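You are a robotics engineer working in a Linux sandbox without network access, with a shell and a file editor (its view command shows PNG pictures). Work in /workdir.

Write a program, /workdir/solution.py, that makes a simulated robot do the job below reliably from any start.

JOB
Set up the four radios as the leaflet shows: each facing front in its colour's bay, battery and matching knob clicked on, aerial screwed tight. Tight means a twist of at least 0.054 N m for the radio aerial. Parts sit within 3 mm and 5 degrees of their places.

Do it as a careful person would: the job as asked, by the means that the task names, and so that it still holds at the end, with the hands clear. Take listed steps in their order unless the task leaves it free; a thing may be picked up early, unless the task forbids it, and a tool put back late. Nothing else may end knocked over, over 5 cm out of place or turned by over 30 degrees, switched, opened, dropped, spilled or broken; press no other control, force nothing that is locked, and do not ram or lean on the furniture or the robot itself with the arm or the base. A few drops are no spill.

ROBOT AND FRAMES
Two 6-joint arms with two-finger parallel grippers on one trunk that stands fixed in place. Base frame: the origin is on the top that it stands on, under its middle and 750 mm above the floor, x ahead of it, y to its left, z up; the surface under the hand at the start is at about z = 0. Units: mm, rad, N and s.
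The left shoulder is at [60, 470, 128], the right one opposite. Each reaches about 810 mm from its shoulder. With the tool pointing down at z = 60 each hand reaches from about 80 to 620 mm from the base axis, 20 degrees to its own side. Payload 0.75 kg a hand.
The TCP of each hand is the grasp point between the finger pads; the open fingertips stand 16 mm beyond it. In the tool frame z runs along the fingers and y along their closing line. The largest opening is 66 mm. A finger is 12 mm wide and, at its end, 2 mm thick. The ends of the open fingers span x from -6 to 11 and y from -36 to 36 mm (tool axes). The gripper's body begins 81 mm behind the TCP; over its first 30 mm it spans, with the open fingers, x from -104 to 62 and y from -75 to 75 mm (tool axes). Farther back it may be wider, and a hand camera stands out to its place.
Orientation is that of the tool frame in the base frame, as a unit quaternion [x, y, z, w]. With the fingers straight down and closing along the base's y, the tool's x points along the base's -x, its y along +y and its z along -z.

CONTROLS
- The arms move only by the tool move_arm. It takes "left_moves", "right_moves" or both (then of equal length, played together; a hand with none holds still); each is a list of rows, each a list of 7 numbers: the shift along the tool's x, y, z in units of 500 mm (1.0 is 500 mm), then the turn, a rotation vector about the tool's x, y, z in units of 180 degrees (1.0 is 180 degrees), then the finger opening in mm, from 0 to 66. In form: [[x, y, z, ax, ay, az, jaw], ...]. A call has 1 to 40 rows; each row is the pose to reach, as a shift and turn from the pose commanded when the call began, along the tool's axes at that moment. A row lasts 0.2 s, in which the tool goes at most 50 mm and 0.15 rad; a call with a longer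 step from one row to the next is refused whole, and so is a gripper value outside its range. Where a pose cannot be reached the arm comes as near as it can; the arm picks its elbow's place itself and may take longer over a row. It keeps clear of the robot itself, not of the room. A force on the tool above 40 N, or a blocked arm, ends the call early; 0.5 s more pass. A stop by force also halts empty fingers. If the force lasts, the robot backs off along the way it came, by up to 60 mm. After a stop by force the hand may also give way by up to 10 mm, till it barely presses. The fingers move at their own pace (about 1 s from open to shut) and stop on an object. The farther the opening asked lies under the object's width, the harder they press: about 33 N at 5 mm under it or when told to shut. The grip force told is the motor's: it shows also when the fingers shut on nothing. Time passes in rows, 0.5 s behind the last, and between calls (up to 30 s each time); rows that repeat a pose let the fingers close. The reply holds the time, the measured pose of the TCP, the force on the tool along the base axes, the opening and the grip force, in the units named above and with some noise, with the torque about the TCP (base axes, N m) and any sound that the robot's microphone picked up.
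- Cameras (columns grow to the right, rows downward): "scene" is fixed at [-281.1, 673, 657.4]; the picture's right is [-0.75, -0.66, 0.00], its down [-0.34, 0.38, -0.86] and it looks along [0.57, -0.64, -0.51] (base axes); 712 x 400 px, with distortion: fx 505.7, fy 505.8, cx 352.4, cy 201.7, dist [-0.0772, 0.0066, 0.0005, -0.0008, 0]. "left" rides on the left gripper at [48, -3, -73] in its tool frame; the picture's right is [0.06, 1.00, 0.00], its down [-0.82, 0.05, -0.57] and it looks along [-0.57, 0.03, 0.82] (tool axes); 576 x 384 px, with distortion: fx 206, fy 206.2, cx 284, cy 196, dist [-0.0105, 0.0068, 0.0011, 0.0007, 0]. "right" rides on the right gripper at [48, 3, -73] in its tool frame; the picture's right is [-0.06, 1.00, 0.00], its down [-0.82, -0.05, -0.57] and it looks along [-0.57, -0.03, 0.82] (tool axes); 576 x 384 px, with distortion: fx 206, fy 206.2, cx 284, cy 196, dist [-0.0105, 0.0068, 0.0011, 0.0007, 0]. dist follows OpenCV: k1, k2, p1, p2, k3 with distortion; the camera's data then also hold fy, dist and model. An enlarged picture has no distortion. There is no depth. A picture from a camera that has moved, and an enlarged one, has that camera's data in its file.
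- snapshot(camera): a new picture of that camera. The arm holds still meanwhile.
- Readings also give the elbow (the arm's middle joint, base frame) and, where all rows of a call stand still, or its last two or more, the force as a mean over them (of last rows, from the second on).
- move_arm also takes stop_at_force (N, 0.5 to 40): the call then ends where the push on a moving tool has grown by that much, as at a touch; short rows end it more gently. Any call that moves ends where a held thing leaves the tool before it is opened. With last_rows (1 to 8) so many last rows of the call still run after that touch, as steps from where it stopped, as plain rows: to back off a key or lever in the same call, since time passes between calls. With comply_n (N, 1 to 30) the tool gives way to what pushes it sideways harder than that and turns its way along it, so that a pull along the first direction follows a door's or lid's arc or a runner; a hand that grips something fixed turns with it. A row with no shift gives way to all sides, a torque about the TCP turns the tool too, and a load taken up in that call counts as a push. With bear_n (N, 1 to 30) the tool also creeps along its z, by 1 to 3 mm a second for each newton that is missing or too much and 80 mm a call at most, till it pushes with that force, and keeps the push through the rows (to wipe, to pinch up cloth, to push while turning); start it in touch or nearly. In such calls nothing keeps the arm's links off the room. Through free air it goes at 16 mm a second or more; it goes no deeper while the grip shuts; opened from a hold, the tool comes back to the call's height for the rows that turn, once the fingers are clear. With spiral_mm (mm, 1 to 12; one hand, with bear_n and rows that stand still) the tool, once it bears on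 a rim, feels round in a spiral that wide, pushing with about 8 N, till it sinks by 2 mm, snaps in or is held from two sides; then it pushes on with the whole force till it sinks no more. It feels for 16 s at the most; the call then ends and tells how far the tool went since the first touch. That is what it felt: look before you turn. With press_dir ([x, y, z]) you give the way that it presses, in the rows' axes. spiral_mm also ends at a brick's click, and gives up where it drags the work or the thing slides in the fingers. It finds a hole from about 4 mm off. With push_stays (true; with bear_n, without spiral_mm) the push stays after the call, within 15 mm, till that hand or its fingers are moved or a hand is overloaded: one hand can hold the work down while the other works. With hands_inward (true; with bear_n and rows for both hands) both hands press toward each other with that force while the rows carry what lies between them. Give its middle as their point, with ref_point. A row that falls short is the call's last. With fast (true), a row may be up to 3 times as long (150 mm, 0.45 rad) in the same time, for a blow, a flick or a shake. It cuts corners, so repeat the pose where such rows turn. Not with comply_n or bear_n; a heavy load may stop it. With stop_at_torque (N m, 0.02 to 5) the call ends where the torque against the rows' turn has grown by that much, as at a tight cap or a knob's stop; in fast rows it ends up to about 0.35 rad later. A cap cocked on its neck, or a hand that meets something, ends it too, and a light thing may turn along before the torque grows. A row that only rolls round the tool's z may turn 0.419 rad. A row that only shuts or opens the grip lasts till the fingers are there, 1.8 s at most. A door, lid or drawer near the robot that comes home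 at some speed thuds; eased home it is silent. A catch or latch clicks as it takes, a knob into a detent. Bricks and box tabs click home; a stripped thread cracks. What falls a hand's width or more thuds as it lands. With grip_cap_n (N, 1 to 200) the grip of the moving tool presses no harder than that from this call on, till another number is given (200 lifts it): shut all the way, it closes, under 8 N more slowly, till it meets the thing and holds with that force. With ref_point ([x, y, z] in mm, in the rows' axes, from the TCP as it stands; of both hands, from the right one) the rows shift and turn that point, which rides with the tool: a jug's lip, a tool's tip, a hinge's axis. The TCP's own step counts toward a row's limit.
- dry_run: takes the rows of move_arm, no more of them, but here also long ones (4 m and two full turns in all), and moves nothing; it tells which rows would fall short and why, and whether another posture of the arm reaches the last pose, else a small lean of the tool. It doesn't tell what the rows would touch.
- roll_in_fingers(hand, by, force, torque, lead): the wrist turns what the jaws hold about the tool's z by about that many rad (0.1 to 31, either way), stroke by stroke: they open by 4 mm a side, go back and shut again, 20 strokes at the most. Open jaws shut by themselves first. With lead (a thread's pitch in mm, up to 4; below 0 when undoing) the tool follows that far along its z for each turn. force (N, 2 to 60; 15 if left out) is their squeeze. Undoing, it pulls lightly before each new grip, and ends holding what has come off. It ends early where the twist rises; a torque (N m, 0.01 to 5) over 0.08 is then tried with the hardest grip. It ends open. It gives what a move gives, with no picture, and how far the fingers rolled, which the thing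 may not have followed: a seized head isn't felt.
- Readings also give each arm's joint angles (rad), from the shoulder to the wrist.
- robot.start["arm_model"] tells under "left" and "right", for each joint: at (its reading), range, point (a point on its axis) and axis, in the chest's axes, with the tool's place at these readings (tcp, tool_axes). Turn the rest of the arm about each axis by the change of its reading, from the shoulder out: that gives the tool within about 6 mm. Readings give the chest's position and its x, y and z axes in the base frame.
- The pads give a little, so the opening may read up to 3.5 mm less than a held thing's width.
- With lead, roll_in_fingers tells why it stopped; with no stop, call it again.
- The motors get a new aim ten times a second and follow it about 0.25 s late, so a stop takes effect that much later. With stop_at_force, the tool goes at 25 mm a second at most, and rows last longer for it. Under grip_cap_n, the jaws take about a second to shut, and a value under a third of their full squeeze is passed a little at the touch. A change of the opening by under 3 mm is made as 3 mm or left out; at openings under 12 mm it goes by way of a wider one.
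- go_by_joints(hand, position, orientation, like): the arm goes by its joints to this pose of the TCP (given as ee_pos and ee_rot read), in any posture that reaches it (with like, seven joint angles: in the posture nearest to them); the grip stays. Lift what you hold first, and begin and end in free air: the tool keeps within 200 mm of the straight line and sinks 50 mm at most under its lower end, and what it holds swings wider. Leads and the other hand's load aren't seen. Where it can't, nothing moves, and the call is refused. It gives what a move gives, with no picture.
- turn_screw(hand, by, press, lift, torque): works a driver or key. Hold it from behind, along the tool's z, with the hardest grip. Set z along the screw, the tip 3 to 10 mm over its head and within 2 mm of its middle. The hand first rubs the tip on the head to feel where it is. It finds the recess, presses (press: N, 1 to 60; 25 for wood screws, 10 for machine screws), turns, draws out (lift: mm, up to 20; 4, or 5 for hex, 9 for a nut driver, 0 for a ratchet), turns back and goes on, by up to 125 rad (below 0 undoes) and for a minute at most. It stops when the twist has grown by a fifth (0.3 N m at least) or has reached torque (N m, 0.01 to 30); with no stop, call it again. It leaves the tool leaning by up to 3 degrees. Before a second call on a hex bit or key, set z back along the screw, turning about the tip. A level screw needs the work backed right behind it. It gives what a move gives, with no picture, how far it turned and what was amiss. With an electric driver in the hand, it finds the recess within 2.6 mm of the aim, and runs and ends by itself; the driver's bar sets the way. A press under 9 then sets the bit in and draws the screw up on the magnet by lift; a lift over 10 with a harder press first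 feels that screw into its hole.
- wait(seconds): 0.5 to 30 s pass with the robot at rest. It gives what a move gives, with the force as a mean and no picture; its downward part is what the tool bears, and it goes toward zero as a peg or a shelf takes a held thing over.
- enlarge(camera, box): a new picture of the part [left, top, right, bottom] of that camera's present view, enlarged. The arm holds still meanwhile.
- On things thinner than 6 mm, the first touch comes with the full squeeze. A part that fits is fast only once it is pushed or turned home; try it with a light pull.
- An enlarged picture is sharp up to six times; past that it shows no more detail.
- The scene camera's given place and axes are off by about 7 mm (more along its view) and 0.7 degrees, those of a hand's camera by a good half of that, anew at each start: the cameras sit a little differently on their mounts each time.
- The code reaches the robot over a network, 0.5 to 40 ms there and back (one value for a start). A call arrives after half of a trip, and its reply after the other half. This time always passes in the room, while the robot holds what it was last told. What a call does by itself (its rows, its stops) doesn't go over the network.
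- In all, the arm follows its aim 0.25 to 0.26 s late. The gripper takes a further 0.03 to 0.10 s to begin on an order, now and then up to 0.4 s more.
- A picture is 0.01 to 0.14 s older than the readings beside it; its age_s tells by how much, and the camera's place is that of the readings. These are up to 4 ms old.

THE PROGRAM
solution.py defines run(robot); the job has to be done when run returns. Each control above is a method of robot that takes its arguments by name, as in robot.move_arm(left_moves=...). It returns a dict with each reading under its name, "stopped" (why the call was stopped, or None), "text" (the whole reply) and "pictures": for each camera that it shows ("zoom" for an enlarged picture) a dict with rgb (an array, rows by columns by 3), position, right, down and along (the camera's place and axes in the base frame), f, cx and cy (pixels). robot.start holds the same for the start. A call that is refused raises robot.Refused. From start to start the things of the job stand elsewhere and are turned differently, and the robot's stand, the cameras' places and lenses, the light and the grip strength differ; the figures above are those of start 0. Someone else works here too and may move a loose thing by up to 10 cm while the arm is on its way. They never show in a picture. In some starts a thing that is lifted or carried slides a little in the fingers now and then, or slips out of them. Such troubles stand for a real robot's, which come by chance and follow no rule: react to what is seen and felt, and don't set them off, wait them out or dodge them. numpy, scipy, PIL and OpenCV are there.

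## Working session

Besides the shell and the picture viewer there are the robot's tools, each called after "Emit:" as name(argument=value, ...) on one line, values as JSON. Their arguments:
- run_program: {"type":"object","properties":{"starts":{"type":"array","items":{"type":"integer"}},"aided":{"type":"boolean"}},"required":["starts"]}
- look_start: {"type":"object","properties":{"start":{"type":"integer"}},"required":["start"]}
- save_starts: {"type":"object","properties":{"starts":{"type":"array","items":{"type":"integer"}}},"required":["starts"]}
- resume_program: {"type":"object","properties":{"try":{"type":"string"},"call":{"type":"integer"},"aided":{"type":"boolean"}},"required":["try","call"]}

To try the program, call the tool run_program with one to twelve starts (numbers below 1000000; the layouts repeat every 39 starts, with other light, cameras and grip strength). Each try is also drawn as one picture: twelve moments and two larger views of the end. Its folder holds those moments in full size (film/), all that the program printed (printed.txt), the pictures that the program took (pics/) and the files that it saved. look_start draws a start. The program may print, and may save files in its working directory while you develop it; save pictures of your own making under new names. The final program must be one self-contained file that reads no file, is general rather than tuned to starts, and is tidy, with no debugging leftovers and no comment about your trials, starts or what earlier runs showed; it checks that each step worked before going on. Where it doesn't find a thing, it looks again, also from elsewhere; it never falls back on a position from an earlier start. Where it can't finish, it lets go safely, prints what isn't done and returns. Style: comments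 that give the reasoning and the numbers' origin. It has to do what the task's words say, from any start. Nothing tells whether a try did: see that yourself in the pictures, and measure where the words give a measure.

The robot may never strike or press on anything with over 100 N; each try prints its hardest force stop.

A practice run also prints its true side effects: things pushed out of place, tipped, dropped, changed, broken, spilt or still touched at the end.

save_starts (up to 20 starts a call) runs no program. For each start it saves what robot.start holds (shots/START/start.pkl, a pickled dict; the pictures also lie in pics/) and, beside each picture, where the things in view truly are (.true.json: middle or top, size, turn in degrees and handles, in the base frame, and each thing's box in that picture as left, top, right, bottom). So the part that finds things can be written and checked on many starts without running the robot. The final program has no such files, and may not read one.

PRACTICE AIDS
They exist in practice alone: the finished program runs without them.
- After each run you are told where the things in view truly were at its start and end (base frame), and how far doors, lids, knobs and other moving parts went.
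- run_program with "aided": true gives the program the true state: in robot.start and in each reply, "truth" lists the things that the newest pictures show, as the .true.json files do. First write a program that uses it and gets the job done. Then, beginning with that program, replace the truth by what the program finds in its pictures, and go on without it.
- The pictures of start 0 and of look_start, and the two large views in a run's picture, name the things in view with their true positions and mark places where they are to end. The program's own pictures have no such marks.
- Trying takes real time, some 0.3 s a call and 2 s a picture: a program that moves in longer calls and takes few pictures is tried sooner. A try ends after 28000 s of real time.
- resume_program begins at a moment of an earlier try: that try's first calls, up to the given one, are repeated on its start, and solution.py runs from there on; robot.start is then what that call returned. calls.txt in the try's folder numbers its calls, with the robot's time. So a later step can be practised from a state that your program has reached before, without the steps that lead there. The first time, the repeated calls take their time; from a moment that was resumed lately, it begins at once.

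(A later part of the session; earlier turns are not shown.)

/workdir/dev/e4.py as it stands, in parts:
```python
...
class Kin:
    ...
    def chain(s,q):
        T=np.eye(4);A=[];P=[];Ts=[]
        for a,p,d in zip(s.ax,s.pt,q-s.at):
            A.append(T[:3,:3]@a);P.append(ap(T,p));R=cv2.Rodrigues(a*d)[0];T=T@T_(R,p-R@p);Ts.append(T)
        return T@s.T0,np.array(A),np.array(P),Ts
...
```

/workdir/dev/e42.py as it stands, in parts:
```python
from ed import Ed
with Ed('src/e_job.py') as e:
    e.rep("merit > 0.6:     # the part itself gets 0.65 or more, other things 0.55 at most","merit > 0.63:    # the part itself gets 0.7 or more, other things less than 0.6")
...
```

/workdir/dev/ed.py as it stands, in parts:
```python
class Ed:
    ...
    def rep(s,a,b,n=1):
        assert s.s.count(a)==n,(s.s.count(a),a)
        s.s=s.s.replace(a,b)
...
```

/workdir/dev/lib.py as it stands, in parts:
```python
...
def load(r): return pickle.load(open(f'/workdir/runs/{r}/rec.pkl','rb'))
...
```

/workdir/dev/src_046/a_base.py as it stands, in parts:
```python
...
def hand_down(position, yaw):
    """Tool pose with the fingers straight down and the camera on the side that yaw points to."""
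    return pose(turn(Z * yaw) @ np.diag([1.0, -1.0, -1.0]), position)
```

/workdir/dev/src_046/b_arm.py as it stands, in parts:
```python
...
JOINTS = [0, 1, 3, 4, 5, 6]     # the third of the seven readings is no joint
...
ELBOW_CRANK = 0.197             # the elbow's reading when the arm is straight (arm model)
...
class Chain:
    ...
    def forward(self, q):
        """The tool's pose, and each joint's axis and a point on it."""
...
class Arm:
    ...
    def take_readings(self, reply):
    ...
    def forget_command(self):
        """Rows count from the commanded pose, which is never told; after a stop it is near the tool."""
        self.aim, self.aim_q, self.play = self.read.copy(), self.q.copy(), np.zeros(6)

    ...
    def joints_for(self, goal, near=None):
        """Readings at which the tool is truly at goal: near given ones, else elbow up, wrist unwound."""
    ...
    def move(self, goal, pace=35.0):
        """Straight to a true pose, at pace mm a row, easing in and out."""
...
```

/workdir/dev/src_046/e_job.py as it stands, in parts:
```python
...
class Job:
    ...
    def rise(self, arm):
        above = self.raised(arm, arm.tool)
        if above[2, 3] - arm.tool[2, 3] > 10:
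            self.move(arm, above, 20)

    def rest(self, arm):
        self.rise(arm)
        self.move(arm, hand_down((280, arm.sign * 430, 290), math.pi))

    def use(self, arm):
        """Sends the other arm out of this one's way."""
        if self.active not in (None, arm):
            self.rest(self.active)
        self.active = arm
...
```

```bash
cd /workdir; cat src/b_arm.py
```

```text
# ---------------------------------------------------------------- one arm

JOINTS = [0, 1, 3, 4, 5, 6]     # the third of the seven readings is no joint
WRIST = 200.0                   # from the wrist's centre to the TCP (arm model)
STRETCH = 600.0                 # shoulder to wrist: 606 when straight, less a margin
ELBOW_CRANK = 0.197             # the elbow's reading when the arm is straight (arm model)
BENDS = (25 * DEG, 118 * DEG)   # of the wrist: straight it is singular, and its stop is at 126 degrees
ROLL_LIMIT = 164 * DEG          # the robot allows the last joint 170 degrees each way
FINGERTIP = 16.0
PAD_X = 2.6                     # the middle of the pads lies this far along the tool's x
# Friction holds a joint until its command leads by about this much. These are three quarters of
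# the measured leads, so that making up for them errs on the short side.
PLAY = np.array([0.17, 0.80, 0.50, 0.18, 0.28, 0.20]) * DEG
STIFFNESS = np.array([120, 120, 120, 50, 55, 13]) * 1000.0      # N mm/rad, measured by pushing on the table


class Chain:
    """The nominal kinematics given in robot.start."""

    def __init__(self, start, side):
        model, chest = start['arm_model'][side], np.array(start['chest position'])
        # The left arm is the right one's mirror image; its joints are counted the other way to treat both alike.
        self.sense = np.array([-1, 1, 1, -1, 1, -1]) if side == 'left' else np.ones(6)
        self.at = self.angles(model['at'])
        self.points = np.array(model['point'])[JOINTS] + chest
        self.axes = unit(np.array(model['axis'])[JOINTS]) * self.sense[:, None]
        self.tool = axes_pose(model['tool_axes'], model['tcp'] + chest)
        self.shoulder = self.points[1]

    def angles(self, readings):
        return np.array(readings)[JOINTS] * self.sense

    def forward(self, q):
        """The tool's pose, and each joint's axis and a point on it."""
        T, axes, points = np.eye(4), [], []
        for axis, point, angle in zip(self.axes, self.points, q - self.at):
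            axes.append(T[:3, :3] @ axis)
            points.append(apply(T, point))
            R = turn(axis * angle)
            T = T @ pose(R, point - R @ point)
        return T @ self.tool, np.array(axes), np.array(points)

    def solve(self, goal, q):
        """Joint angles for a pose, by Newton's method from q."""
        for _ in range(40):
            T, axes, points = self.forward(q)
            spin = to_twist(goal @ inverse(T))[3:]
            error = np.r_[goal[:3, 3] - T[:3, 3], WRIST * spin]
            if np.abs(error).max() < 2e-3:
                break
            J = np.r_[np.cross(axes, T[:3, 3] - points).T, WRIST * axes.T]
            step = np.linalg.solve(J.T @ J + np.eye(6), J.T @ error)
            q = q + step / max(1.0, np.abs(step).max() / 0.4)
        return q

    def overhang(self, q):
        """How far the hand hangs out from the shoulder and elbow (m): their load goes with it."""
        T, axes, points = self.forward(q)
        return np.array([axes[j] @ np.cross(T[:3, 3] - points[j], -Z) if j in (1, 2) else 0.0
                         for j in range(6)]) / 1000


class Arm:
    """Moves one hand to true poses, given a calibration of its readings."""

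    # The calibration: joint offsets, shift and turn of the arm's foot, shift and turn of the camera
    # on its mount, sag of shoulder and elbow per metre of overhang. SPREAD is what to expect of each.
    SPREAD = np.r_[[2.5 * DEG] * 6, [6.0] * 3, [0.7 * DEG] * 3, [4.0] * 3, [0.5 * DEG] * 3, [1.5 * DEG] * 2]

    def __init__(self, robot, side):
        self.robot, self.side = robot, side
        self.sign = 1 if side == 'left' else -1
        self.chain = Chain(robot.start, side)
        self.cal = np.zeros(len(self.SPREAD))
        self.sounds = []            # heard since the present step began
        self.take_readings(robot.start)
        self.mount = inverse(self.read) @ camera_pose(robot.start['pictures'][side])
        self.jaw = 66.0
        self.held = None
        self.white = None           # the table's colour in this camera
        self.mount_misfit = None    # how well a pose of the camera explains the fingers' edges
        self.forget_command()

    def take_readings(self, reply):
        side = self.side
        self.read = pose(Rotation.from_quat(reply[side + '_ee_rot']).as_matrix(), reply[side + '_ee_pos'])
        # The pose is read more finely than the joints, so their angles are worked out from it.
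        self.q = self.chain.solve(self.read, self.chain.angles(reply[side + '_joint angles']))
        self.force = np.array(reply[side + '_wrist_force'])
        self.width = reply[side + '_gripper_width']
        self.reply = reply
        self.sounds += re.findall(r'\b(snap|click|pop)\b', reply['text'])

    @property
    def clicked(self):
        """A push fit snaps as it takes, and pops as it comes off again."""
        return bool(self.sounds) and self.sounds[-1] != 'pop'

    @property
    def lead(self):
        """By how much the joints' commands are ahead of their readings, apart from the play."""
        return self.aim_q - self.q - self.play * PLAY

    def forget_command(self):
        """Rows count from the commanded pose, which is never told; after a stop it is near the tool."""
        self.aim, self.aim_q, self.play = self.read.copy(), self.q.copy(), np.zeros(6)

    def offsets(self, q, cal):
        return cal[:6] + np.r_[0, cal[18:20], 0, 0, 0] * self.chain.overhang(q)

    def foot(self, cal):
        return shift(*self.chain.shoulder) @ from_twist(cal[6:12]) @ shift(*-self.chain.shoulder)

    def tool_at(self, q, cal=None):
        cal = self.cal if cal is None else cal
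        return self.foot(cal) @ self.chain.forward(q + self.offsets(q, cal))[0]

    def eye(self, cal=None):
        """The camera's true pose in the tool frame."""
        return self.mount @ from_twist((self.cal if cal is None else cal)[12:18])

    @property
    def tool(self):
        return self.tool_at(self.q)

    def joints_for(self, goal, near=None):
        """Readings at which the tool is truly at goal: near given ones, else elbow up, wrist unwound."""
        if near is None:
            out = goal[:3, 3] - WRIST * goal[:3, 2] - self.chain.shoulder
            bearing = math.atan2(out[1], out[0])
            bend = math.acos(min(np.linalg.norm(out) / 606, 0.995))
            shoulder = math.acos(unit(out)[2]) - bend - ELBOW_CRANK
            elbow = 2 * bend + ELBOW_CRANK
            seed = np.array([bearing, shoulder, elbow, 0.0, math.pi - shoulder - elbow,
                             wrap(bearing - yaw_of(goal) + math.pi)])
        else:
            seed = near + self.offsets(near, self.cal)
        true = self.chain.solve(inverse(self.foot(self.cal)) @ goal, seed)
        q = true - self.offsets(true - self.offsets(true, self.cal), self.cal)
        if near is None:
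            q[5] = wrap(q[5])
        return q

    def stretch(self, goal):
        return np.linalg.norm(apply(goal, -WRIST * Z) - apply(self.foot(self.cal), self.chain.shoulder))

    def bend(self, goal):
        """About the angle between forearm and fingers. Upper arm and forearm are of nearly one length."""
        out = apply(goal, -WRIST * Z) - apply(self.foot(self.cal), self.chain.shoulder)
        forearm = turn(unit(np.cross(Z, out)) * math.acos(min(np.linalg.norm(out) / 606, 1))) @ unit(out)
        return math.acos(np.clip(forearm @ goal[:3, 2], -1, 1))

    def reaches(self, goal):
        """Can the hand take this pose, however it is tilted, with every joint well within its range?"""
        if not (130 < self.stretch(goal) < STRETCH and BENDS[0] < self.bend(goal) < BENDS[1]):
            return False
        q = self.joints_for(goal)
        return abs(q[3]) < 100 * DEG and q[4] > 0 and abs(q[5]) < ROLL_LIMIT

    def roll_at(self, goal):
        """About what the last joint reads at a pose with the fingers down."""
        out = goal[:3, 3] - apply(self.foot(self.cal), self.chain.shoulder)
        return wrap(math.atan2(out[1], out[0]) - yaw_of(goal) + math.pi - self.cal[5])

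    def tip(self):
        """The end of the fingers or the foot of what they hold, in the tool frame."""
        if self.held is None:
            return FINGERTIP * Z
        return self.held.in_hand[:3, 3]

    def leaned(self, goal):
        """The pose itself, or, if that is beyond the arm, leaned outward about its tip just enough."""
        tip = apply(goal, self.tip())
        axis = unit(np.cross(tip - self.chain.shoulder, Z))
        step = shift(*tip) @ pose(turn(axis * 0.25 * DEG)) @ shift(*-tip)
        for _ in range(200):
            if self.stretch(goal) <= STRETCH and self.bend(goal) <= BENDS[1]:
                break
            goal = step @ goal
        return goal

    def rows(self, aims, jaw):
        twists = [to_twist(inverse(self.aim) @ T) for T in aims]
        return {self.side + '_moves': [[float(v) for v in (*t[:3] / 500, *t[3:] / math.pi, jaw)] for t in twists]}

    def may_go(self, goal, opening):
        """Asks the robot whether it would let the hand come down to goal and stray 6 mm from there."""
        ends = [self.joints_for(shift(*d) @ goal) for d in (70 * Z, 35 * Z, 6 * X, 6 * Y, -6 * X, -6 * Y, -4 * Z)]
        way = list(np.linspace(self.q, ends[0], 7)[1:-1])
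        aims = [self.chain.forward(q + self.lead)[0] for q in way + ends]
        text = self.robot.dry_run(**self.rows(aims, opening))['text']
        return all(int(row) <= len(way) for row in re.findall(r'\d+', text.split('(')[0]))

    def send(self, aims, **options):
        """Plays commanded poses as rows. False if the robot ended the call early."""
        for first in range(0, len(aims), 40):
            part = aims[first:first + 40]
            self.take_readings(self.robot.move_arm(**self.rows(part, self.jaw), **options))
            if self.reply['stopped'] or 'out of reach' in self.reply['text']:
                self.forget_command()
                return False
            self.aim = part[-1]
            self.aim_q = self.chain.solve(self.aim, self.q)
        return True

    def command(self, path):
        """Plays a list of commanded joint angles, in rows of 48 mm and 0.145 rad at most."""
        aims, last = [], self.aim
        for q in path:
            aim = self.chain.forward(q)[0]
            step = to_twist(inverse(last) @ aim)
            count = math.ceil(max(np.linalg.norm(step[:3]) / 48, np.linalg.norm(step[3:]) / 0.145, 0.5))
            aims += [last @ from_twist(step * (k + 1) / count) for k in range(count)]
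            last = aim
        return self.send(aims)

    def follow(self, path, least=0.05 * DEG):
        """Leads the joints through a list of readings. A joint that turns back is first taken across
        its play, or the joints would set off one after the other and the tool would swerve."""
        lead, wanted, commands = self.lead, self.q.copy(), []
        for q in path:
            moves = np.abs(q - wanted) > least
            self.play = np.where(moves, np.sign(q - wanted), self.play)
            wanted = np.where(moves, q, wanted)
            commands.append(wanted + lead + self.play * PLAY)
        return self.command(commands)

    def move(self, goal, pace=35.0):
        """Straight to a true pose, at pace mm a row, easing in and out."""
        goal, here = self.leaned(goal), self.tool
        end = self.joints_for(goal)
        end[5] = np.clip(end[5], -ROLL_LIMIT - 3 * DEG, ROLL_LIMIT + 3 * DEG)
        way = goal[:3, 3] - here[:3, 3]
        angle = max(abs(end[5] - self.q[5]), np.linalg.norm(to_twist(inverse(here) @ goal)[3:]))
        count = math.ceil(1.3 * max(np.linalg.norm(way) / pace, angle / 0.13, 0.5))
        path, q = [], self.q
        for s in np.arange(1, count) / count:
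            s -= 0.5 * math.sin(2 * math.pi * s) / (2 * math.pi)
            T = self.tool_at(self.q + s * (end - self.q))
            q = self.joints_for(self.leaned(pose(T[:3, :3], here[:3, 3] + s * way)), q)
            path.append(q)
        return self.follow(path + [end])

    def miss(self, goal):
        """What the tip lacks of its place at the tool pose goal: shift and turn along the base axes."""
        here = self.tool
        return np.r_[apply(goal, self.tip()) - apply(here, self.tip()), to_twist(goal @ inverse(here))[3:]]

    def nudge(self, goal):
        """One small step toward goal. A joint goes on in its last direction exactly but turns back
        only roughly, so turning back has to earn its cost."""
        within = np.array([0.45, 0.45, 2.0, 0.6 * DEG, 0.6 * DEG, 0.6 * DEG])    # errors that count alike
        _, axes, points = self.chain.forward(self.q)
        J = np.r_[np.cross(axes, apply(self.read, self.tip()) - points).T, axes.T] / within[:, None]
        error, best = self.miss(goal) / within, None
        for back in itertools.product((False, True), repeat=6):
            signs = np.where(self.play < 0, -1, 1) * np.where(back, -1, 1)
            sizes, rest = nnls(np.r_[J * signs, np.eye(6) / DEG * 0.5], np.r_[error, np.zeros(6)])
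            cost = rest ** 2 + np.dot(back, [1, 1, 3, 1, 3, 0.5])
            if best is None or cost < best[0]:
                best = cost, sizes * signs
        return self.follow([self.q + best[1]], least=0.01 * DEG)

    def glide(self, goal, touch=math.inf):
        """Sinks to goal in steps of 3 mm, steering on the way: joints that keep moving hold a line far
        better than joints that are corrected from rest. Ends early once the tool bears touch N more."""
        height, free = -self.miss(goal)[2], self.force[2]
        for above in np.linspace(height, 0, max(1, round(height / 3)) + 1)[1:]:
            if not self.nudge(self.leaned(shift(z=above) @ goal)) or self.force[2] - free > touch:
                break

    def land(self, goal):
        """Sinks to goal, or up to 10 mm beyond, until the hand stands still and bears on something. The
        last step is taken back, so that little push is left when the fingers open or shut."""
        free = self.force[2]
        for above in np.arange(-self.miss(goal)[2] - 2.5, -10, -2.5):
            height, aim = self.tool[2, 3], self.aim_q
            self.nudge(self.leaned(shift(z=above) @ goal))
            # Friction alone can look like a light touch, so one counts only near the goal.
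            if height - self.tool[2, 3] < 1.0 and self.force[2] - free > (2.5 if above < 4 else 7):
                self.command([aim])
                break

    def leads(self, force):
        """By how much the joints' commands have to lead for the tip to push straight down with that force.
        A command that only lay deeper would make the soft joints push outward too."""
        _, axes, points = self.chain.forward(self.q)
        return np.cross(axes, apply(self.read, self.tip()) - points) @ -Z * force / STIFFNESS

    def ease(self):
        """Takes back a push that is left in the command, or the hand would drop when it lets go. It goes by
        halves: the joints are up to twice as stiff on the way back, and a pull would undo a click."""
        for _ in range(4):
            if self.force[2] > 4:
                self.command([self.aim_q - self.leads((self.force[2] - 1) / 2)])

    def push(self, goal, force):
        """Pushes down toward goal, harder by steps, until something clicks or bears force N."""
        lead, load, height = self.lead, 0.0, math.inf
        for _ in range(30):
            done = self.clicked     # the click comes a millimetre or two before the end
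            before, height = height, -self.miss(goal)[2]
            load += 3.0 if before - height < 1 else 0.0
            q = self.joints_for(self.leaned(shift(z=height - 2) @ goal), self.q)
            if not self.command([q + lead + self.leads(load)]):
                return
            if done or self.force[2] > force or load > 1.5 * force or height < -6:
                break
        self.play[:] = 0
        self.command([self.q + lead])

    def press(self, force, seconds=2.4, **options):
        """Creeps along the tool's z until it pushes with that force."""
        self.send([self.aim] * round(seconds / 0.2), bear_n=force, **options)
        self.forget_command()

    def roll(self, angle, step=0.4, **options):
        """Turns the last joint alone, by step a row, so that the hand keeps its place. Gives how far it got."""
        before, count = self.q[5], math.ceil(abs(angle) / step)
        self.play[5] = np.sign(angle)
        self.send([self.aim @ pose(turn(Z * angle * (k + 1) / count)) for k in range(count)], **options)
        return self.q[5] - before

    def grip(self, opening):
        self.jaw = float(opening)
        self.send([self.aim] * 2)
```

View /workdir/runs/046_start122/film.png

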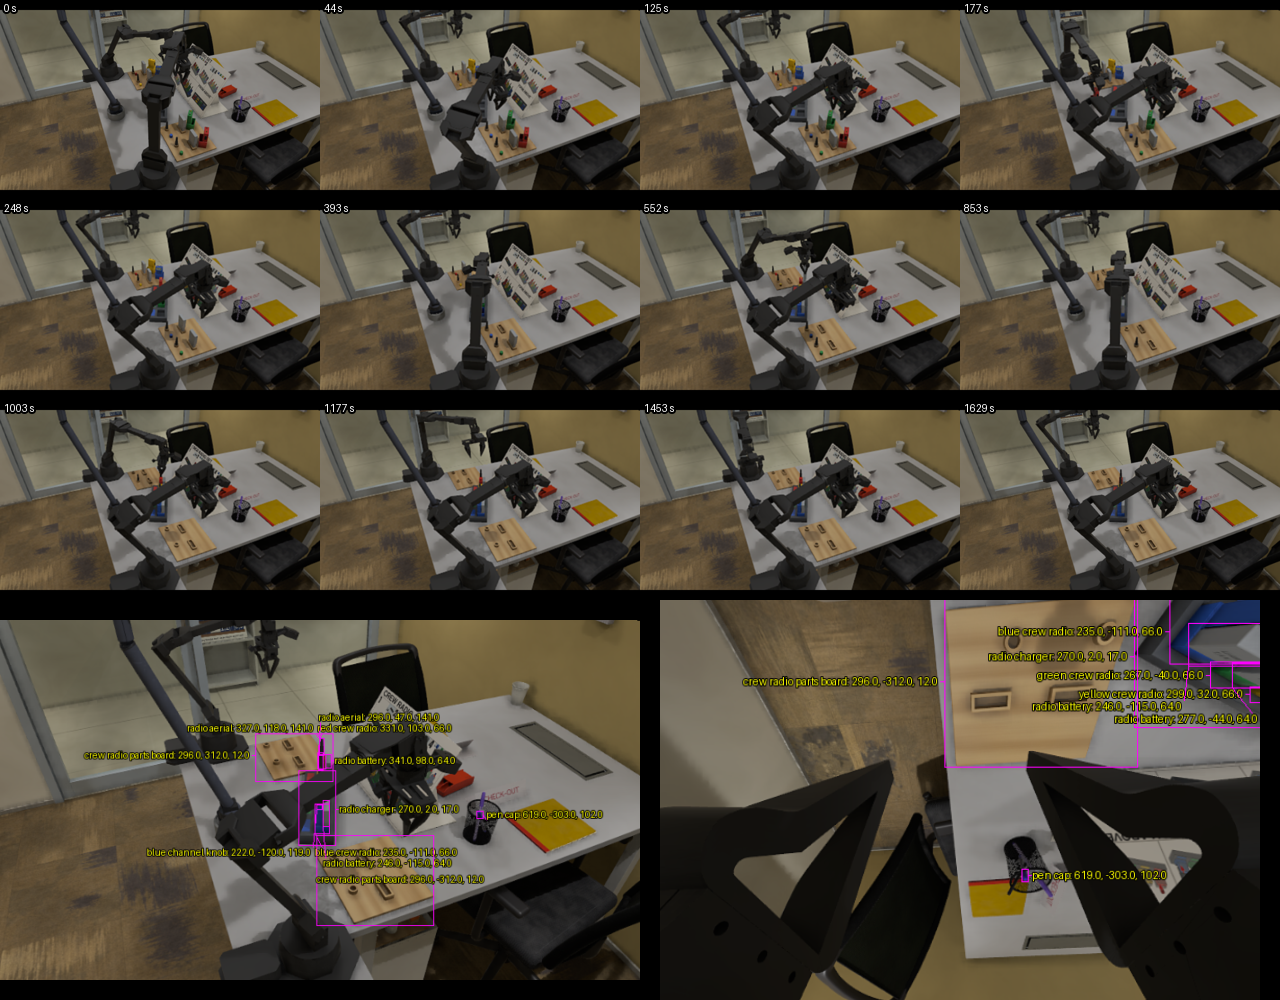

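```bash
cd /workdir; python - <<'E'
import pickle,numpy as np,glob,os,re
np.set_printoptions(suppress=True,linewidth=200,precision=2)
S={}
for f in glob.glob('shots/*/start.pkl'):
    S[int(f.split('/')[1])]=pickle.load(open(f,'rb'))
for f in sorted(glob.glob('runs/*/states.pkl')):
    n=int(f.split('start')[1].split('/')[0])
    if n in S: continue
    try: S[n]=pickle.load(open(f,'rb'))[0]
    except Exception as e: print(f,e)
for n in sorted(S):
    st=S[n]
    print(n,n%39,*[f"{np.array(st[s+'_ee_pos']).round()} {np.array(st[s+'_joint angles'])[[0,1,3,4,5,6]]}" for s in('left','right')])
print(st['arm_model']['left']['range'],st['arm_model']['right']['range'])
E
grep -n "go_by_joints" dev/*.py | head; sed -n 1,105p src/a_base.py
```

```text
0 0 [397. 470. 243.] [-0.   -0.07  1.6   0.    1.62 -0.01] [ 361. -358.  248.] [ 0.36 -0.12  1.64 -0.    1.63  0.35]
1 1 [397. 470. 281.] [ 0.   -0.05  1.46 -0.    1.75 -0.  ] [ 397. -414.  286.] [ 0.17 -0.04  1.42 -0.    1.77  0.16]
2 2 [289.  32. 259.] [1.09 0.61 0.55 0.   2.   1.09] [ 340. -355.  321.] [ 0.39 -0.14  1.41 -0.    1.87  0.39]
3 3 [350.  60. 219.] [0.96 0.58 0.75 0.   1.83 0.95] [ 366. -202.  222.] [0.72 0.17 1.38 0.   1.61 0.72]
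4 4 [353.  36. 222.] [0.98 0.75 0.43 0.   1.98 0.97] [ 281. -216.  306.] [ 0.85 -0.04  1.35  0.    1.83  0.85]
5 5 [338. 107. 222.] [0.92 0.36 1.1  0.   1.69 0.92] [ 361. -211.  223.] [0.71 0.13 1.42 0.   1.6  0.71]
6 6 [371. 193. 222.] [0.73 0.21 1.32 0.   1.62 0.73] [ 365. -206.  223.] [0.72 0.16 1.39 0.   1.61 0.71]
7 7 [350.  61. 221.] [0.95 0.57 0.75 0.   1.83 0.95] [ 360. -214.  223.] [0.71 0.13 1.43 0.   1.6  0.7 ]
8 8 [290.  14. 221.] [1.1  0.64 0.64 0.   1.88 1.1 ] [ 312. -279.  331.] [ 0.65 -0.08  1.32  0.    1.92  0.65]
9 9 [396. 471. 205.] [-0.   -0.07  1.73  0.    1.49 -0.  ] [ 284. -308.  336.] [ 0.63 -0.21  1.44  0.    1.92  0.62]
10 10 [328. 135. 261.] [0.9  0.27 1.1  0.   1.78 0.9 ] [ 322. -148.  223.] [0.89 0.2  1.33 0.   1.62 0.89]
11 11 [397. 471. 279.] [-0.   -0.06  1.47 -0.    1.74 -0.  ] [ 314. -277.  284.] [ 0.65 -0.12  1.52  0.    1.75  0.65]
12 12 [348.  69. 222.] [0.95 0.53 0.82 0.   1.8  0.95] [ 366. -200.  223.] [0.72 0.17 1.37 0.   1.61 0.72]
13 13 [320. 152. 223.] [0.89 0.18 1.35 0.   1.62 0.88] [ 323. -146.  223.] [0.89 0.21 1.32 0.   1.63 0.89]
14 14 [342.  93. 221.] [0.93 0.42 1.01 0.   1.73 0.93] [ 348. -233.  247.] [0.69 0.05 1.44 0.   1.66 0.69]
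15 15 [344.  86. 221.] [0.93 0.45 0.96 0.   1.75 0.93] [ 357. -218.  223.] [0.7  0.11 1.45 0.   1.59 0.7 ]
16 16 [339. 104. 221.] [0.92 0.37 1.08 0.   1.7  0.92] [ 278. -220.  309.] [ 0.85 -0.05  1.36  0.    1.84  0.85]
17 17 [311. 170. 273.] [0.87 0.13 1.25 0.   1.77 0.87] [ 335. -116.  222.] [0.91 0.33 1.15 0.   1.68 0.91]
18 18 [341.  96. 221.] [0.93 0.41 1.02 0.   1.72 0.92] [ 289. -205.  288.] [ 0.86 -0.    1.37  0.    1.78  0.86]
19 19 [353.  32. 219.] [0.98 0.81 0.32 0.   2.03 0.98] [ 286. -306.  338.] [ 0.63 -0.2   1.42  0.    1.93  0.63]
39 0 [290.  20. 220.] [1.1  0.6  0.72 0.   1.84 1.1 ] [ 318. -362.  303.] [ 0.4  -0.23  1.57  0.    1.81  0.4 ]
40 1 [290.  10. 220.] [1.11 0.67 0.59 0.   1.9  1.1 ] [ 345. -433.  253.] [ 0.13 -0.23  1.74 -0.    1.65  0.13]
41 2 [290.  18. 221.] [1.1  0.61 0.68 0.   1.86 1.1 ] [ 308. -284.  342.] [ 0.65 -0.09  1.28 -0.    1.96  0.65]
42 3 [348.  66. 220.] [0.95 0.55 0.8  0.   1.81 0.95] [ 306. -178.  252.] [0.87 0.09 1.38 0.   1.68 0.87]
43 4 [352.  45. 222.] [0.97 0.67 0.57 0.   1.91 0.97] [ 346. -236.  223.] [0.69 0.04 1.54 0.   1.57 0.69]
44 5 [348.  66. 221.] [0.95 0.55 0.8  0.   1.81 0.95] [ 327. -260.  284.] [ 0.67 -0.04  1.44  0.    1.76  0.66]
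45 6 [328. 135. 222.] [0.9  0.25 1.26 0.   1.65 0.9 ] [ 334. -119.  222.] [0.91 0.31 1.17 0.   1.67 0.91]
46 7 [352.  44. 221.] [0.97 0.68 0.56 0.   1.92 0.97] [ 364. -253.  223.] [0.62 0.05 1.52 0.   1.58 0.62]
47 8 [348.  69. 222.] [0.95 0.53 0.83 0.   1.8  0.95] [ 311. -280.  312.] [ 0.65 -0.11  1.41  0.    1.85  0.65]
48 9 [290.  18. 220.] [1.1  0.61 0.69 0.   1.85 1.1 ] [ 267. -323.  333.] [ 0.62 -0.28  1.51  0.    1.92  0.62]
49 10 [323. 146. 222.] [0.89 0.21 1.32 0.   1.63 0.89] [ 337. -109.  222.] [0.92 0.35 1.11 0.   1.69 0.92]
50 11 [352.  38. 220.] [0.98 0.73 0.46 0.   1.96 0.97] [ 293. -299.  298.] [ 0.63 -0.2   1.56  0.    1.79  0.63]
51 12 [347.  72. 222.] [0.95 0.52 0.84 0.   1.79 0.94] [ 352. -224.  224.] [0.7  0.08 1.49 0.   1.58 0.69]
52 13 [307. 177. 248.] [0.87 0.09 1.39 0.   1.67 0.87] [278. -85. 259.] [1.06 0.33 1.03 0.   1.8  1.06]
53 14 [280.  74. 271.] [1.06 0.39 0.89 0.   1.88 1.06] [ 301. -186.  250.] [0.87 0.05 1.44 0.   1.67 0.86]
54 15 [343.  89. 222.] [0.93 0.43 0.98 0.   1.74 0.93] [ 352. -226.  224.] [0.7  0.08 1.49 0.   1.58 0.69]
55 16 [341.  95. 221.] [ 0.93  0.41  1.02 -0.    1.72  0.93] [ 309. -173.  276.] [0.87 0.12 1.26 0.   1.77 0.87]
56 17 [334. 119. 222.] [0.91 0.31 1.17 0.   1.67 0.91] [ 320. -152.  223.] [0.89 0.18 1.35 0.   1.62 0.88]
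57 18 [340. 100. 222.] [0.92 0.39 1.05 0.   1.71 0.92] [ 333. -254.  273.] [ 0.67 -0.02  1.44  0.    1.73  0.67]
58 19 [397. 470. 278.] [ 0.   -0.06  1.47 -0.    1.74 -0.  ] [ 326. -263.  283.] [ 0.66 -0.05  1.45  0.    1.75  0.66]
78 0 [352.  48. 219.] [0.96 0.65 0.62 0.   1.89 0.96] [ 408. -440.  250.] [ 0.09 -0.02  1.53  0.    1.65  0.09]
79 1 [397. 470. 273.] [ 0.   -0.06  1.49 -0.    1.72 -0.01] [ 386. -339.  277.] [ 0.38 -0.    1.41 -0.    1.75  0.38]
80 2 [396. 470. 285.] [ 0.   -0.05  1.44 -0.    1.76  0.  ] [ 384. -385.  289.] [ 0.26 -0.05  1.43 -0.    1.78  0.26]
81 3 [343.  88. 220.] [0.93 0.44 0.98 0.   1.74 0.93] [ 277. -222.  329.] [ 0.85 -0.04  1.27  0.    1.92  0.85]
82 4 [353.  34. 224.] [0.98 0.78 0.36 0.   2.   0.98] [ 276. -223.  317.] [ 0.85 -0.05  1.34  0.    1.87  0.85]
83 5 [339. 102. 222.] [0.92 0.38 1.07 0.   1.71 0.92] [ 313. -165.  252.] [0.88 0.14 1.32 0.   1.7  0.87]
84 6 [320. 152. 222.] [0.89 0.18 1.35 0.   1.62 0.88] [ 322. -149.  273.] [ 0.89  0.22  1.13 -0.    1.8   0.89]
85 7 [339. 105. 222.] [0.92 0.37 1.08 0.   1.7  0.92] [ 343. -240.  266.] [0.68 0.03 1.4  0.   1.72 0.68]
86 8 [345.  81. 222.] [0.94 0.47 0.92 0.   1.76 0.94] [ 302. -290.  322.] [ 0.64 -0.14  1.41 -0.    1.88  0.64]
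87 9 [396. 470. 205.] [-0.   -0.07  1.73  0.    1.49 -0.  ] [ 352. -403.  325.] [ 0.23 -0.14  1.41 -0.    1.89  0.23]
88 10 [328. 135. 222.] [0.9  0.25 1.26 0.   1.64 0.9 ] [ 319. -154.  269.] [0.88 0.19 1.18 0.   1.77 0.88]
89 11 [290.   0. 220.] [1.11 0.75 0.43 0.   1.98 1.11] [ 429. -376.  224.] [0.25 0.08 1.49 0.   1.58 0.25]
90 12 [339. 106. 245.] [0.92 0.38 0.99 0.   1.79 0.92] [ 307. -177.  269.] [0.87 0.1  1.31 0.   1.74 0.87]
91 13 [332. 124. 222.] [0.9  0.29 1.2  0.   1.67 0.9 ] [ 331. -126.  222.] [0.9  0.28 1.21 0.   1.66 0.9 ]
92 14 [350.  55. 221.] [0.96 0.61 0.69 0.   1.86 0.96] [ 308. -176.  258.] [0.87 0.1  1.35 0.   1.7  0.87]
93 15 [289.  28. 265.] [1.09 0.7  0.37 0.   2.09 1.09] [ 343. -240.  224.] [0.68 0.02 1.55 0.   1.57 0.68]
94 16 [342.  92. 221.] [0.93 0.42 1.   0.   1.73 0.93] [ 286. -209.  283.] [ 0.86 -0.02  1.42  0.    1.76  0.85]
95 17 [316. 161. 289.] [0.88 0.18 1.13 0.   1.84 0.88] [ 334. -118.  222.] [0.91 0.32 1.16 0.   1.68 0.91]
96 18 [348.  70. 221.] [0.95 0.53 0.83 0.   1.8  0.95] [ 277. -221.  326.] [ 0.85 -0.04  1.29  0.    1.9   0.85]
97 19 [353.  38. 219.] [0.98 0.73 0.47 0.   1.96 0.97] [ 331. -302.  260.] [ 0.55 -0.13  1.61  0.    1.67  0.55]
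117 0 [396. 470. 204.] [-0.   -0.07  1.73  0.    1.49 -0.  ] [ 287. -305.  318.] [ 0.63 -0.22  1.5   0.    1.86  0.63]
118 1 [396. 471. 205.] [ 0.   -0.07  1.73 -0.    1.49 -0.  ] [ 280. -311.  340.] [ 0.62 -0.22  1.43  0.    1.94  0.62]
119 2 [290.  22. 221.] [1.1  0.59 0.72 0.   1.84 1.09] [ 324. -266.  290.] [ 0.66 -0.06  1.44 -0.    1.78  0.67]
120 3 [350.  59. 219.] [0.96 0.58 0.74 0.   1.83 0.95] [ 351. -228.  251.] [0.69 0.07 1.41 0.   1.67 0.69]
121 4 [352.  48. 222.] [0.97 0.65 0.61 0.   1.89 0.96] [ 377. -296.  260.] [0.5  0.02 1.44 0.   1.69 0.5 ]
122 5 [348.  68. 221.] [0.95 0.54 0.81 0.   1.8  0.95] [ 291. -202.  313.] [0.86 0.03 1.25 0.   1.87 0.86]
123 6 [314. 164. 281.] [0.88 0.17 1.18 0.   1.81 0.88] [ 322. -148.  223.] [ 0.89  0.2   1.33 -0.    1.62  0.89]
124 7 [351.  54. 221.] [0.96 0.62 0.68 0.   1.86 0.96] [ 369. -256.  223.] [0.61 0.06 1.51 0.   1.58 0.6 ]
125 8 [290.  14. 221.] [1.1  0.64 0.64 0.   1.88 1.1 ] [ 276. -222.  314.] [ 0.85 -0.06  1.35  0.    1.86  0.85]
126 9 [396. 471. 205.] [-0.   -0.07  1.73  0.    1.49 -0.  ] [ 323. -376.  330.] [ 0.34 -0.21  1.45  0.    1.9   0.34]
127 10 [371. 194. 222.] [0.73 0.2  1.33 0.   1.62 0.72] [ 328. -133.  246.] [0.9  0.27 1.16 0.   1.73 0.9 ]
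128 11 [291.  -8. 203.] [1.12 0.91 0.19 0.   2.09 1.12] [ 366. -402.  274.] [ 0.22 -0.14  1.57  0.    1.72  0.21]
[[-3.05433, 3.05433], [-1.81514, 1.22173], [0.0, 0.0], [0.03491, 3.10669], [-3.05433, 3.05433], [-1.8326, 2.19911], [-3.05433, 3.05433]] [[-3.05433, 3.05433], [-1.81514, 1.22173], [0.0, 0.0], [0.03491, 3.10669], [-3.05433, 3.05433], [-1.8326, 2.19911], [-3.05433, 3.05433]]
"""Sets up four radios in their charger: radios, batteries, knobs, aerials, in the leaflet's order.

The arms' readings are off by degrees and the fits leave about a millimetre of room, so everything
rests on the hand cameras: models of the parts are fitted to the edges in the pictures, first to
calibrate each arm, then from close by before every grasp and every insertion.
Units are mm, rad and N unless a name or comment says degrees. Poses are 4 x 4 matrices.
"""
import itertools
import math
import re

import cv2
import numpy as np
from scipy.optimize import least_squares, nnls
from scipy.spatial.transform import Rotation

DEG = math.pi / 180
X, Y, Z = np.eye(3)


class Trouble(Exception):
    """A step did not work; the text says which."""


class Lost(Trouble):
    """A part is not where it was thought to be."""

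    def __init__(self, part, where='where it was'):
        super().__init__(f'the {part} is not {where}')
        self.part = part


# ---------------------------------------------------------------- poses

def pose(rotation=None, position=(0, 0, 0)):
    T = np.eye(4)
    T[:3, 3] = position
    if rotation is not None:
        T[:3, :3] = rotation
    return T


def turn(vector):
    return cv2.Rodrigues(np.asarray(vector, float))[0]


def shift(x=0.0, y=0.0, z=0.0):
    return pose(None, (x, y, z))


def upright(x, y, z, yaw):
    return pose(turn(Z * yaw), (x, y, z))


def inverse(T):
    return pose(T[:3, :3].T, -T[:3, :3].T @ T[:3, 3])


def apply(T, points):
    return np.asarray(points, float) @ T[:3, :3].T + T[:3, 3]


def from_twist(v):
    return pose(turn(v[3:]), v[:3])


def to_twist(T):
    return np.r_[T[:3, 3], Rotation.from_matrix(T[:3, :3]).as_rotvec()]


def yaw_of(T):
    return math.atan2(T[1, 0], T[0, 0])


def tilt_of(T):
    return math.acos(min(1.0, T[2, 2]))


def unit(v):
    return v / np.maximum(np.linalg.norm(v, axis=-1, keepdims=True), 1e-9)


def wrap(angle):
    return (angle + math.pi) % (2 * math.pi) - math.pi


def lattice(radius, step, first=X, second=Y):
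    line = np.arange(-radius, radius + 0.01, step)
    return np.array([a * first + b * second for a in line for b in line])


def axes_pose(axes, position):
    """Pose from three rounded axes, made orthonormal again."""
    u, _, v = np.linalg.svd(np.transpose(axes))
    return pose(u @ v, position)


def camera_pose(picture):
    return axes_pose([picture['right'], picture['down'], picture['along']], picture['position'])


def hand_down(position, yaw):
    """Tool pose with the fingers straight down and the camera on the side that yaw points to."""
    return pose(turn(Z * yaw) @ np.diag([1.0, -1.0, -1.0]), position)
```

```bash
cd /workdir; python dev/events.py 046 60 | sed -n '/start122/,/start123/p'; grep -n "install aerial" -A12 runs/046_start122/log.txt | sed -n '/\[86[0-9]\]/,$p' | head -30; awk -F'[][]' '$2>=872 && $2<=1075' runs/046_start122/log.txt | cut -c1-200 | head -60
```

```text
== 046_start122 done 16 spirals 9 pushes 9 calls 1166
   186 SLID yellow crew radio 5 at [294.  28. 187.] tilt 1
   391 MOVED radio battery [ 245. -117.   77.] -> [ 245. -117.   73.] yaw -114.0 tilt 1
   393 MOVED radio battery [ 245. -117.   73.] -> [ 245. -117.   65.] yaw -114.0 tilt 2
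   835 MOVED red channel knob [317.  93. 120.] -> [321.  93. 120.] yaw 57.0 tilt 2
   878 !! move_arm ['stopped in row 8 (left hand): the held thing left the tool; the commanded pose is now the measured one']
   878 MISHAP the aerial is not in the fingers any more __init__ dropped
   907 IDENT 4 views merit 0.00
   919 IDENT 3 views merit 0.12 [327.2 155.7 48.1] tilt 51
   938 IDENT 4 views merit 0.23 [313. 374.7 19. ] tilt 102
   964 IDENT 3 views merit 0.24 [175.9 452.5 6.7] tilt 89
   1004 IDENT 4 views merit 0.23 [343.9 132. 67.6] tilt 33
   1018 IDENT 3 views merit 0.27 [267.9 -11.6 33.5] tilt 90
   1051 FOUND AGAIN aerial [ 47.7 131.7 8.5] tilt 89 yaw 42 buried 0.0
   1051 IDENT 3 views merit 0.92 [ 47.7 131.7 8.5] tilt 89
   1053 TURN aerial left merit 14.9 open 28 pick z [ 4.3 -4.8 -7.7] x up 0.64 goal [190. 105. 0.] tilt 0 z [-4. -6.4 -6.5]
== 046_start123 done 16 spirals 7 pushes 8 calls 893
396:[864] install aerial yellow radio
397-[867]     sight 169 aerial  sup 0.92 n 62 d [ 1.2  0.3  1.3  0.  -0.   0. ]
398-[874]     glide [ 0.4  0.5 -0.3] [-0.2  0.3 -0.2] [ 0.1 -0.5  0.9]
399-[877]     sight 170 aerial held sup 0.87 n 63 d [-0.9  1.   1.7 -1.1 -0.   0. ]
400-[877]   picked True left aerial w 12.6 [ 1.8 -0.2 33.6]
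401-[878]   !! move_arm ['stopped in row 8 (left hand): the held thing left the tool; the commanded pose is now the measured one']
402-[878]   MISHAP the aerial is not in the fingers any more __init__ dropped
403-[907]   IDENT 4 views merit 0.00
404-[919]   IDENT 3 views merit 0.12 [327.2 155.7  48.1] tilt 51
405-[920]      not allowed [297.6 372.8 181.6] [ 2.6 -0.  -9.7]
406-[938]   IDENT 4 views merit 0.23 [313.  374.7  19. ] tilt 102
407-[963]      not allowed [185.6 429.  172.6] [-1.1  2.3 -9.7]
408-[964]      not allowed [176.2 386.5 161.4] [-0.   5.  -8.7]
[874]     glide [ 0.4  0.5 -0.3] [-0.2  0.3 -0.2] [ 0.1 -0.5  0.9]
[877]     sight 170 aerial held sup 0.87 n 63 d [-0.9  1.   1.7 -1.1 -0.   0. ]
[877]   picked True left aerial w 12.6 [ 1.8 -0.2 33.6]
[878]   !! move_arm ['stopped in row 8 (left hand): the held thing left the tool; the commanded pose is now the measured one']
[878]   MISHAP the aerial is not in the fingers any more __init__ dropped
[907]   IDENT 4 views merit 0.00
[919]   IDENT 3 views merit 0.12 [327.2 155.7  48.1] tilt 51
[920]      not allowed [297.6 372.8 181.6] [ 2.6 -0.  -9.7]
[938]   IDENT 4 views merit 0.23 [313.  374.7  19. ] tilt 102
[963]      not allowed [185.6 429.  172.6] [-1.1  2.3 -9.7]
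[964]      not allowed [176.2 386.5 161.4] [-0.   5.  -8.7]
[964]   IDENT 3 views merit 0.24 [175.9 452.5   6.7] tilt 89
[1004]   IDENT 4 views merit 0.23 [343.9 132.   67.6] tilt 33
[1018]   IDENT 3 views merit 0.27 [267.9 -11.6  33.5] tilt 90
[1033]      not allowed [ 28.6 135.8 186.1] [ 2.6 -0.  -9.7]
[1034]      not allowed [ 29.  126.4 186.1] [ 2.3  1.1 -9.7]
[1035]      not allowed [ 32.2 144.5 186.1] [ 2.3 -1.1 -9.7]
[1036]      not allowed [-13.5 135.8 174.9] [ 5.  -0.  -8.7]
[1037]      not allowed [ -6.  162.3 174.9] [ 4.5 -2.1 -8.7]
[1051]   IDENT 3 views merit 0.92 [ 47.7 131.7   8.5] tilt 89
[1051]   FOUND AGAIN aerial [ 47.7 131.7   8.5] tilt 89 yaw 42 buried 0.0
[1053]   TURN aerial left merit 14.9 open 28 pick z [ 4.3 -4.8 -7.7] x up 0.64 goal [190. 105.   0.] tilt 0 z [-4.  -6.4 -6.5]
[1057]     sight 171 aerial  sup 1.00 n 94 d [ 0.4  0.9  2.2  0.3 -0.1 -0. ]
```

```bash
cd /workdir/dev; python - <<'E'
from ed import Ed
with Ed('src/b_arm.py') as e:
    e.rep('''    def miss(self, goal):''','''    def swing(self, goal):
        """To goal by the joints, ending elbow up. From a straight arm, rows may bend the elbow either way."""
        q, like = self.joints_for(goal), np.zeros(7)
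        T, like[JOINTS] = self.chain.forward(q)[0], q * self.chain.sense
        quaternion = Rotation.from_matrix(T[:3, :3]).as_quat()
        self.take_readings(self.robot.go_by_joints(hand=self.side, position=T[:3, 3].tolist(),
                                                   orientation=quaternion.tolist(), like=like.tolist()))
        self.forget_command()

    def miss(self, goal):''')
with Ed('src/e_job.py') as e:
    e.rep('''    def rest(self, arm):
        self.rise(arm)
        self.move(arm, hand_down((280, arm.sign * 430, 290), math.pi))
''','''    def rest(self, arm):
        T = hand_down((280, arm.sign * 430, 290), math.pi)
        self.rise(arm)
        # The program keeps the elbow 0.28 from straight, but it may find the arm so.
        if arm.q[2] < ELBOW_CRANK + 0.14:
            arm.swing(T)
        self.move(arm, T)
''')
E
cd ..; dev/build.sh dev/hook.py; python - <<'E'
import pickle,glob,numpy as np
m=[]
for f in sorted(glob.glob('/workdir/runs/046*/rec.pkl')):
    st,log,_=pickle.load(open(f,'rb'))
    m.append([min((r[s+'_joint angles'][3] for n,k,r in log[3:] if s+'_joint angles' in r),default=9) for s in('left','right')])
print(np.round(m,2).tolist())
E
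```

```text
2233 solution.py
[[0.47, 0.44], [0.44, 0.46], [0.44, 0.45], [0.51, 0.45], [0.52, 0.45], [0.53, 0.42], [0.41, 0.44], [0.48, 0.47], [0.35, 0.48], [0.41, 0.43], [0.53, 0.42], [9.0, 9.0]]
```

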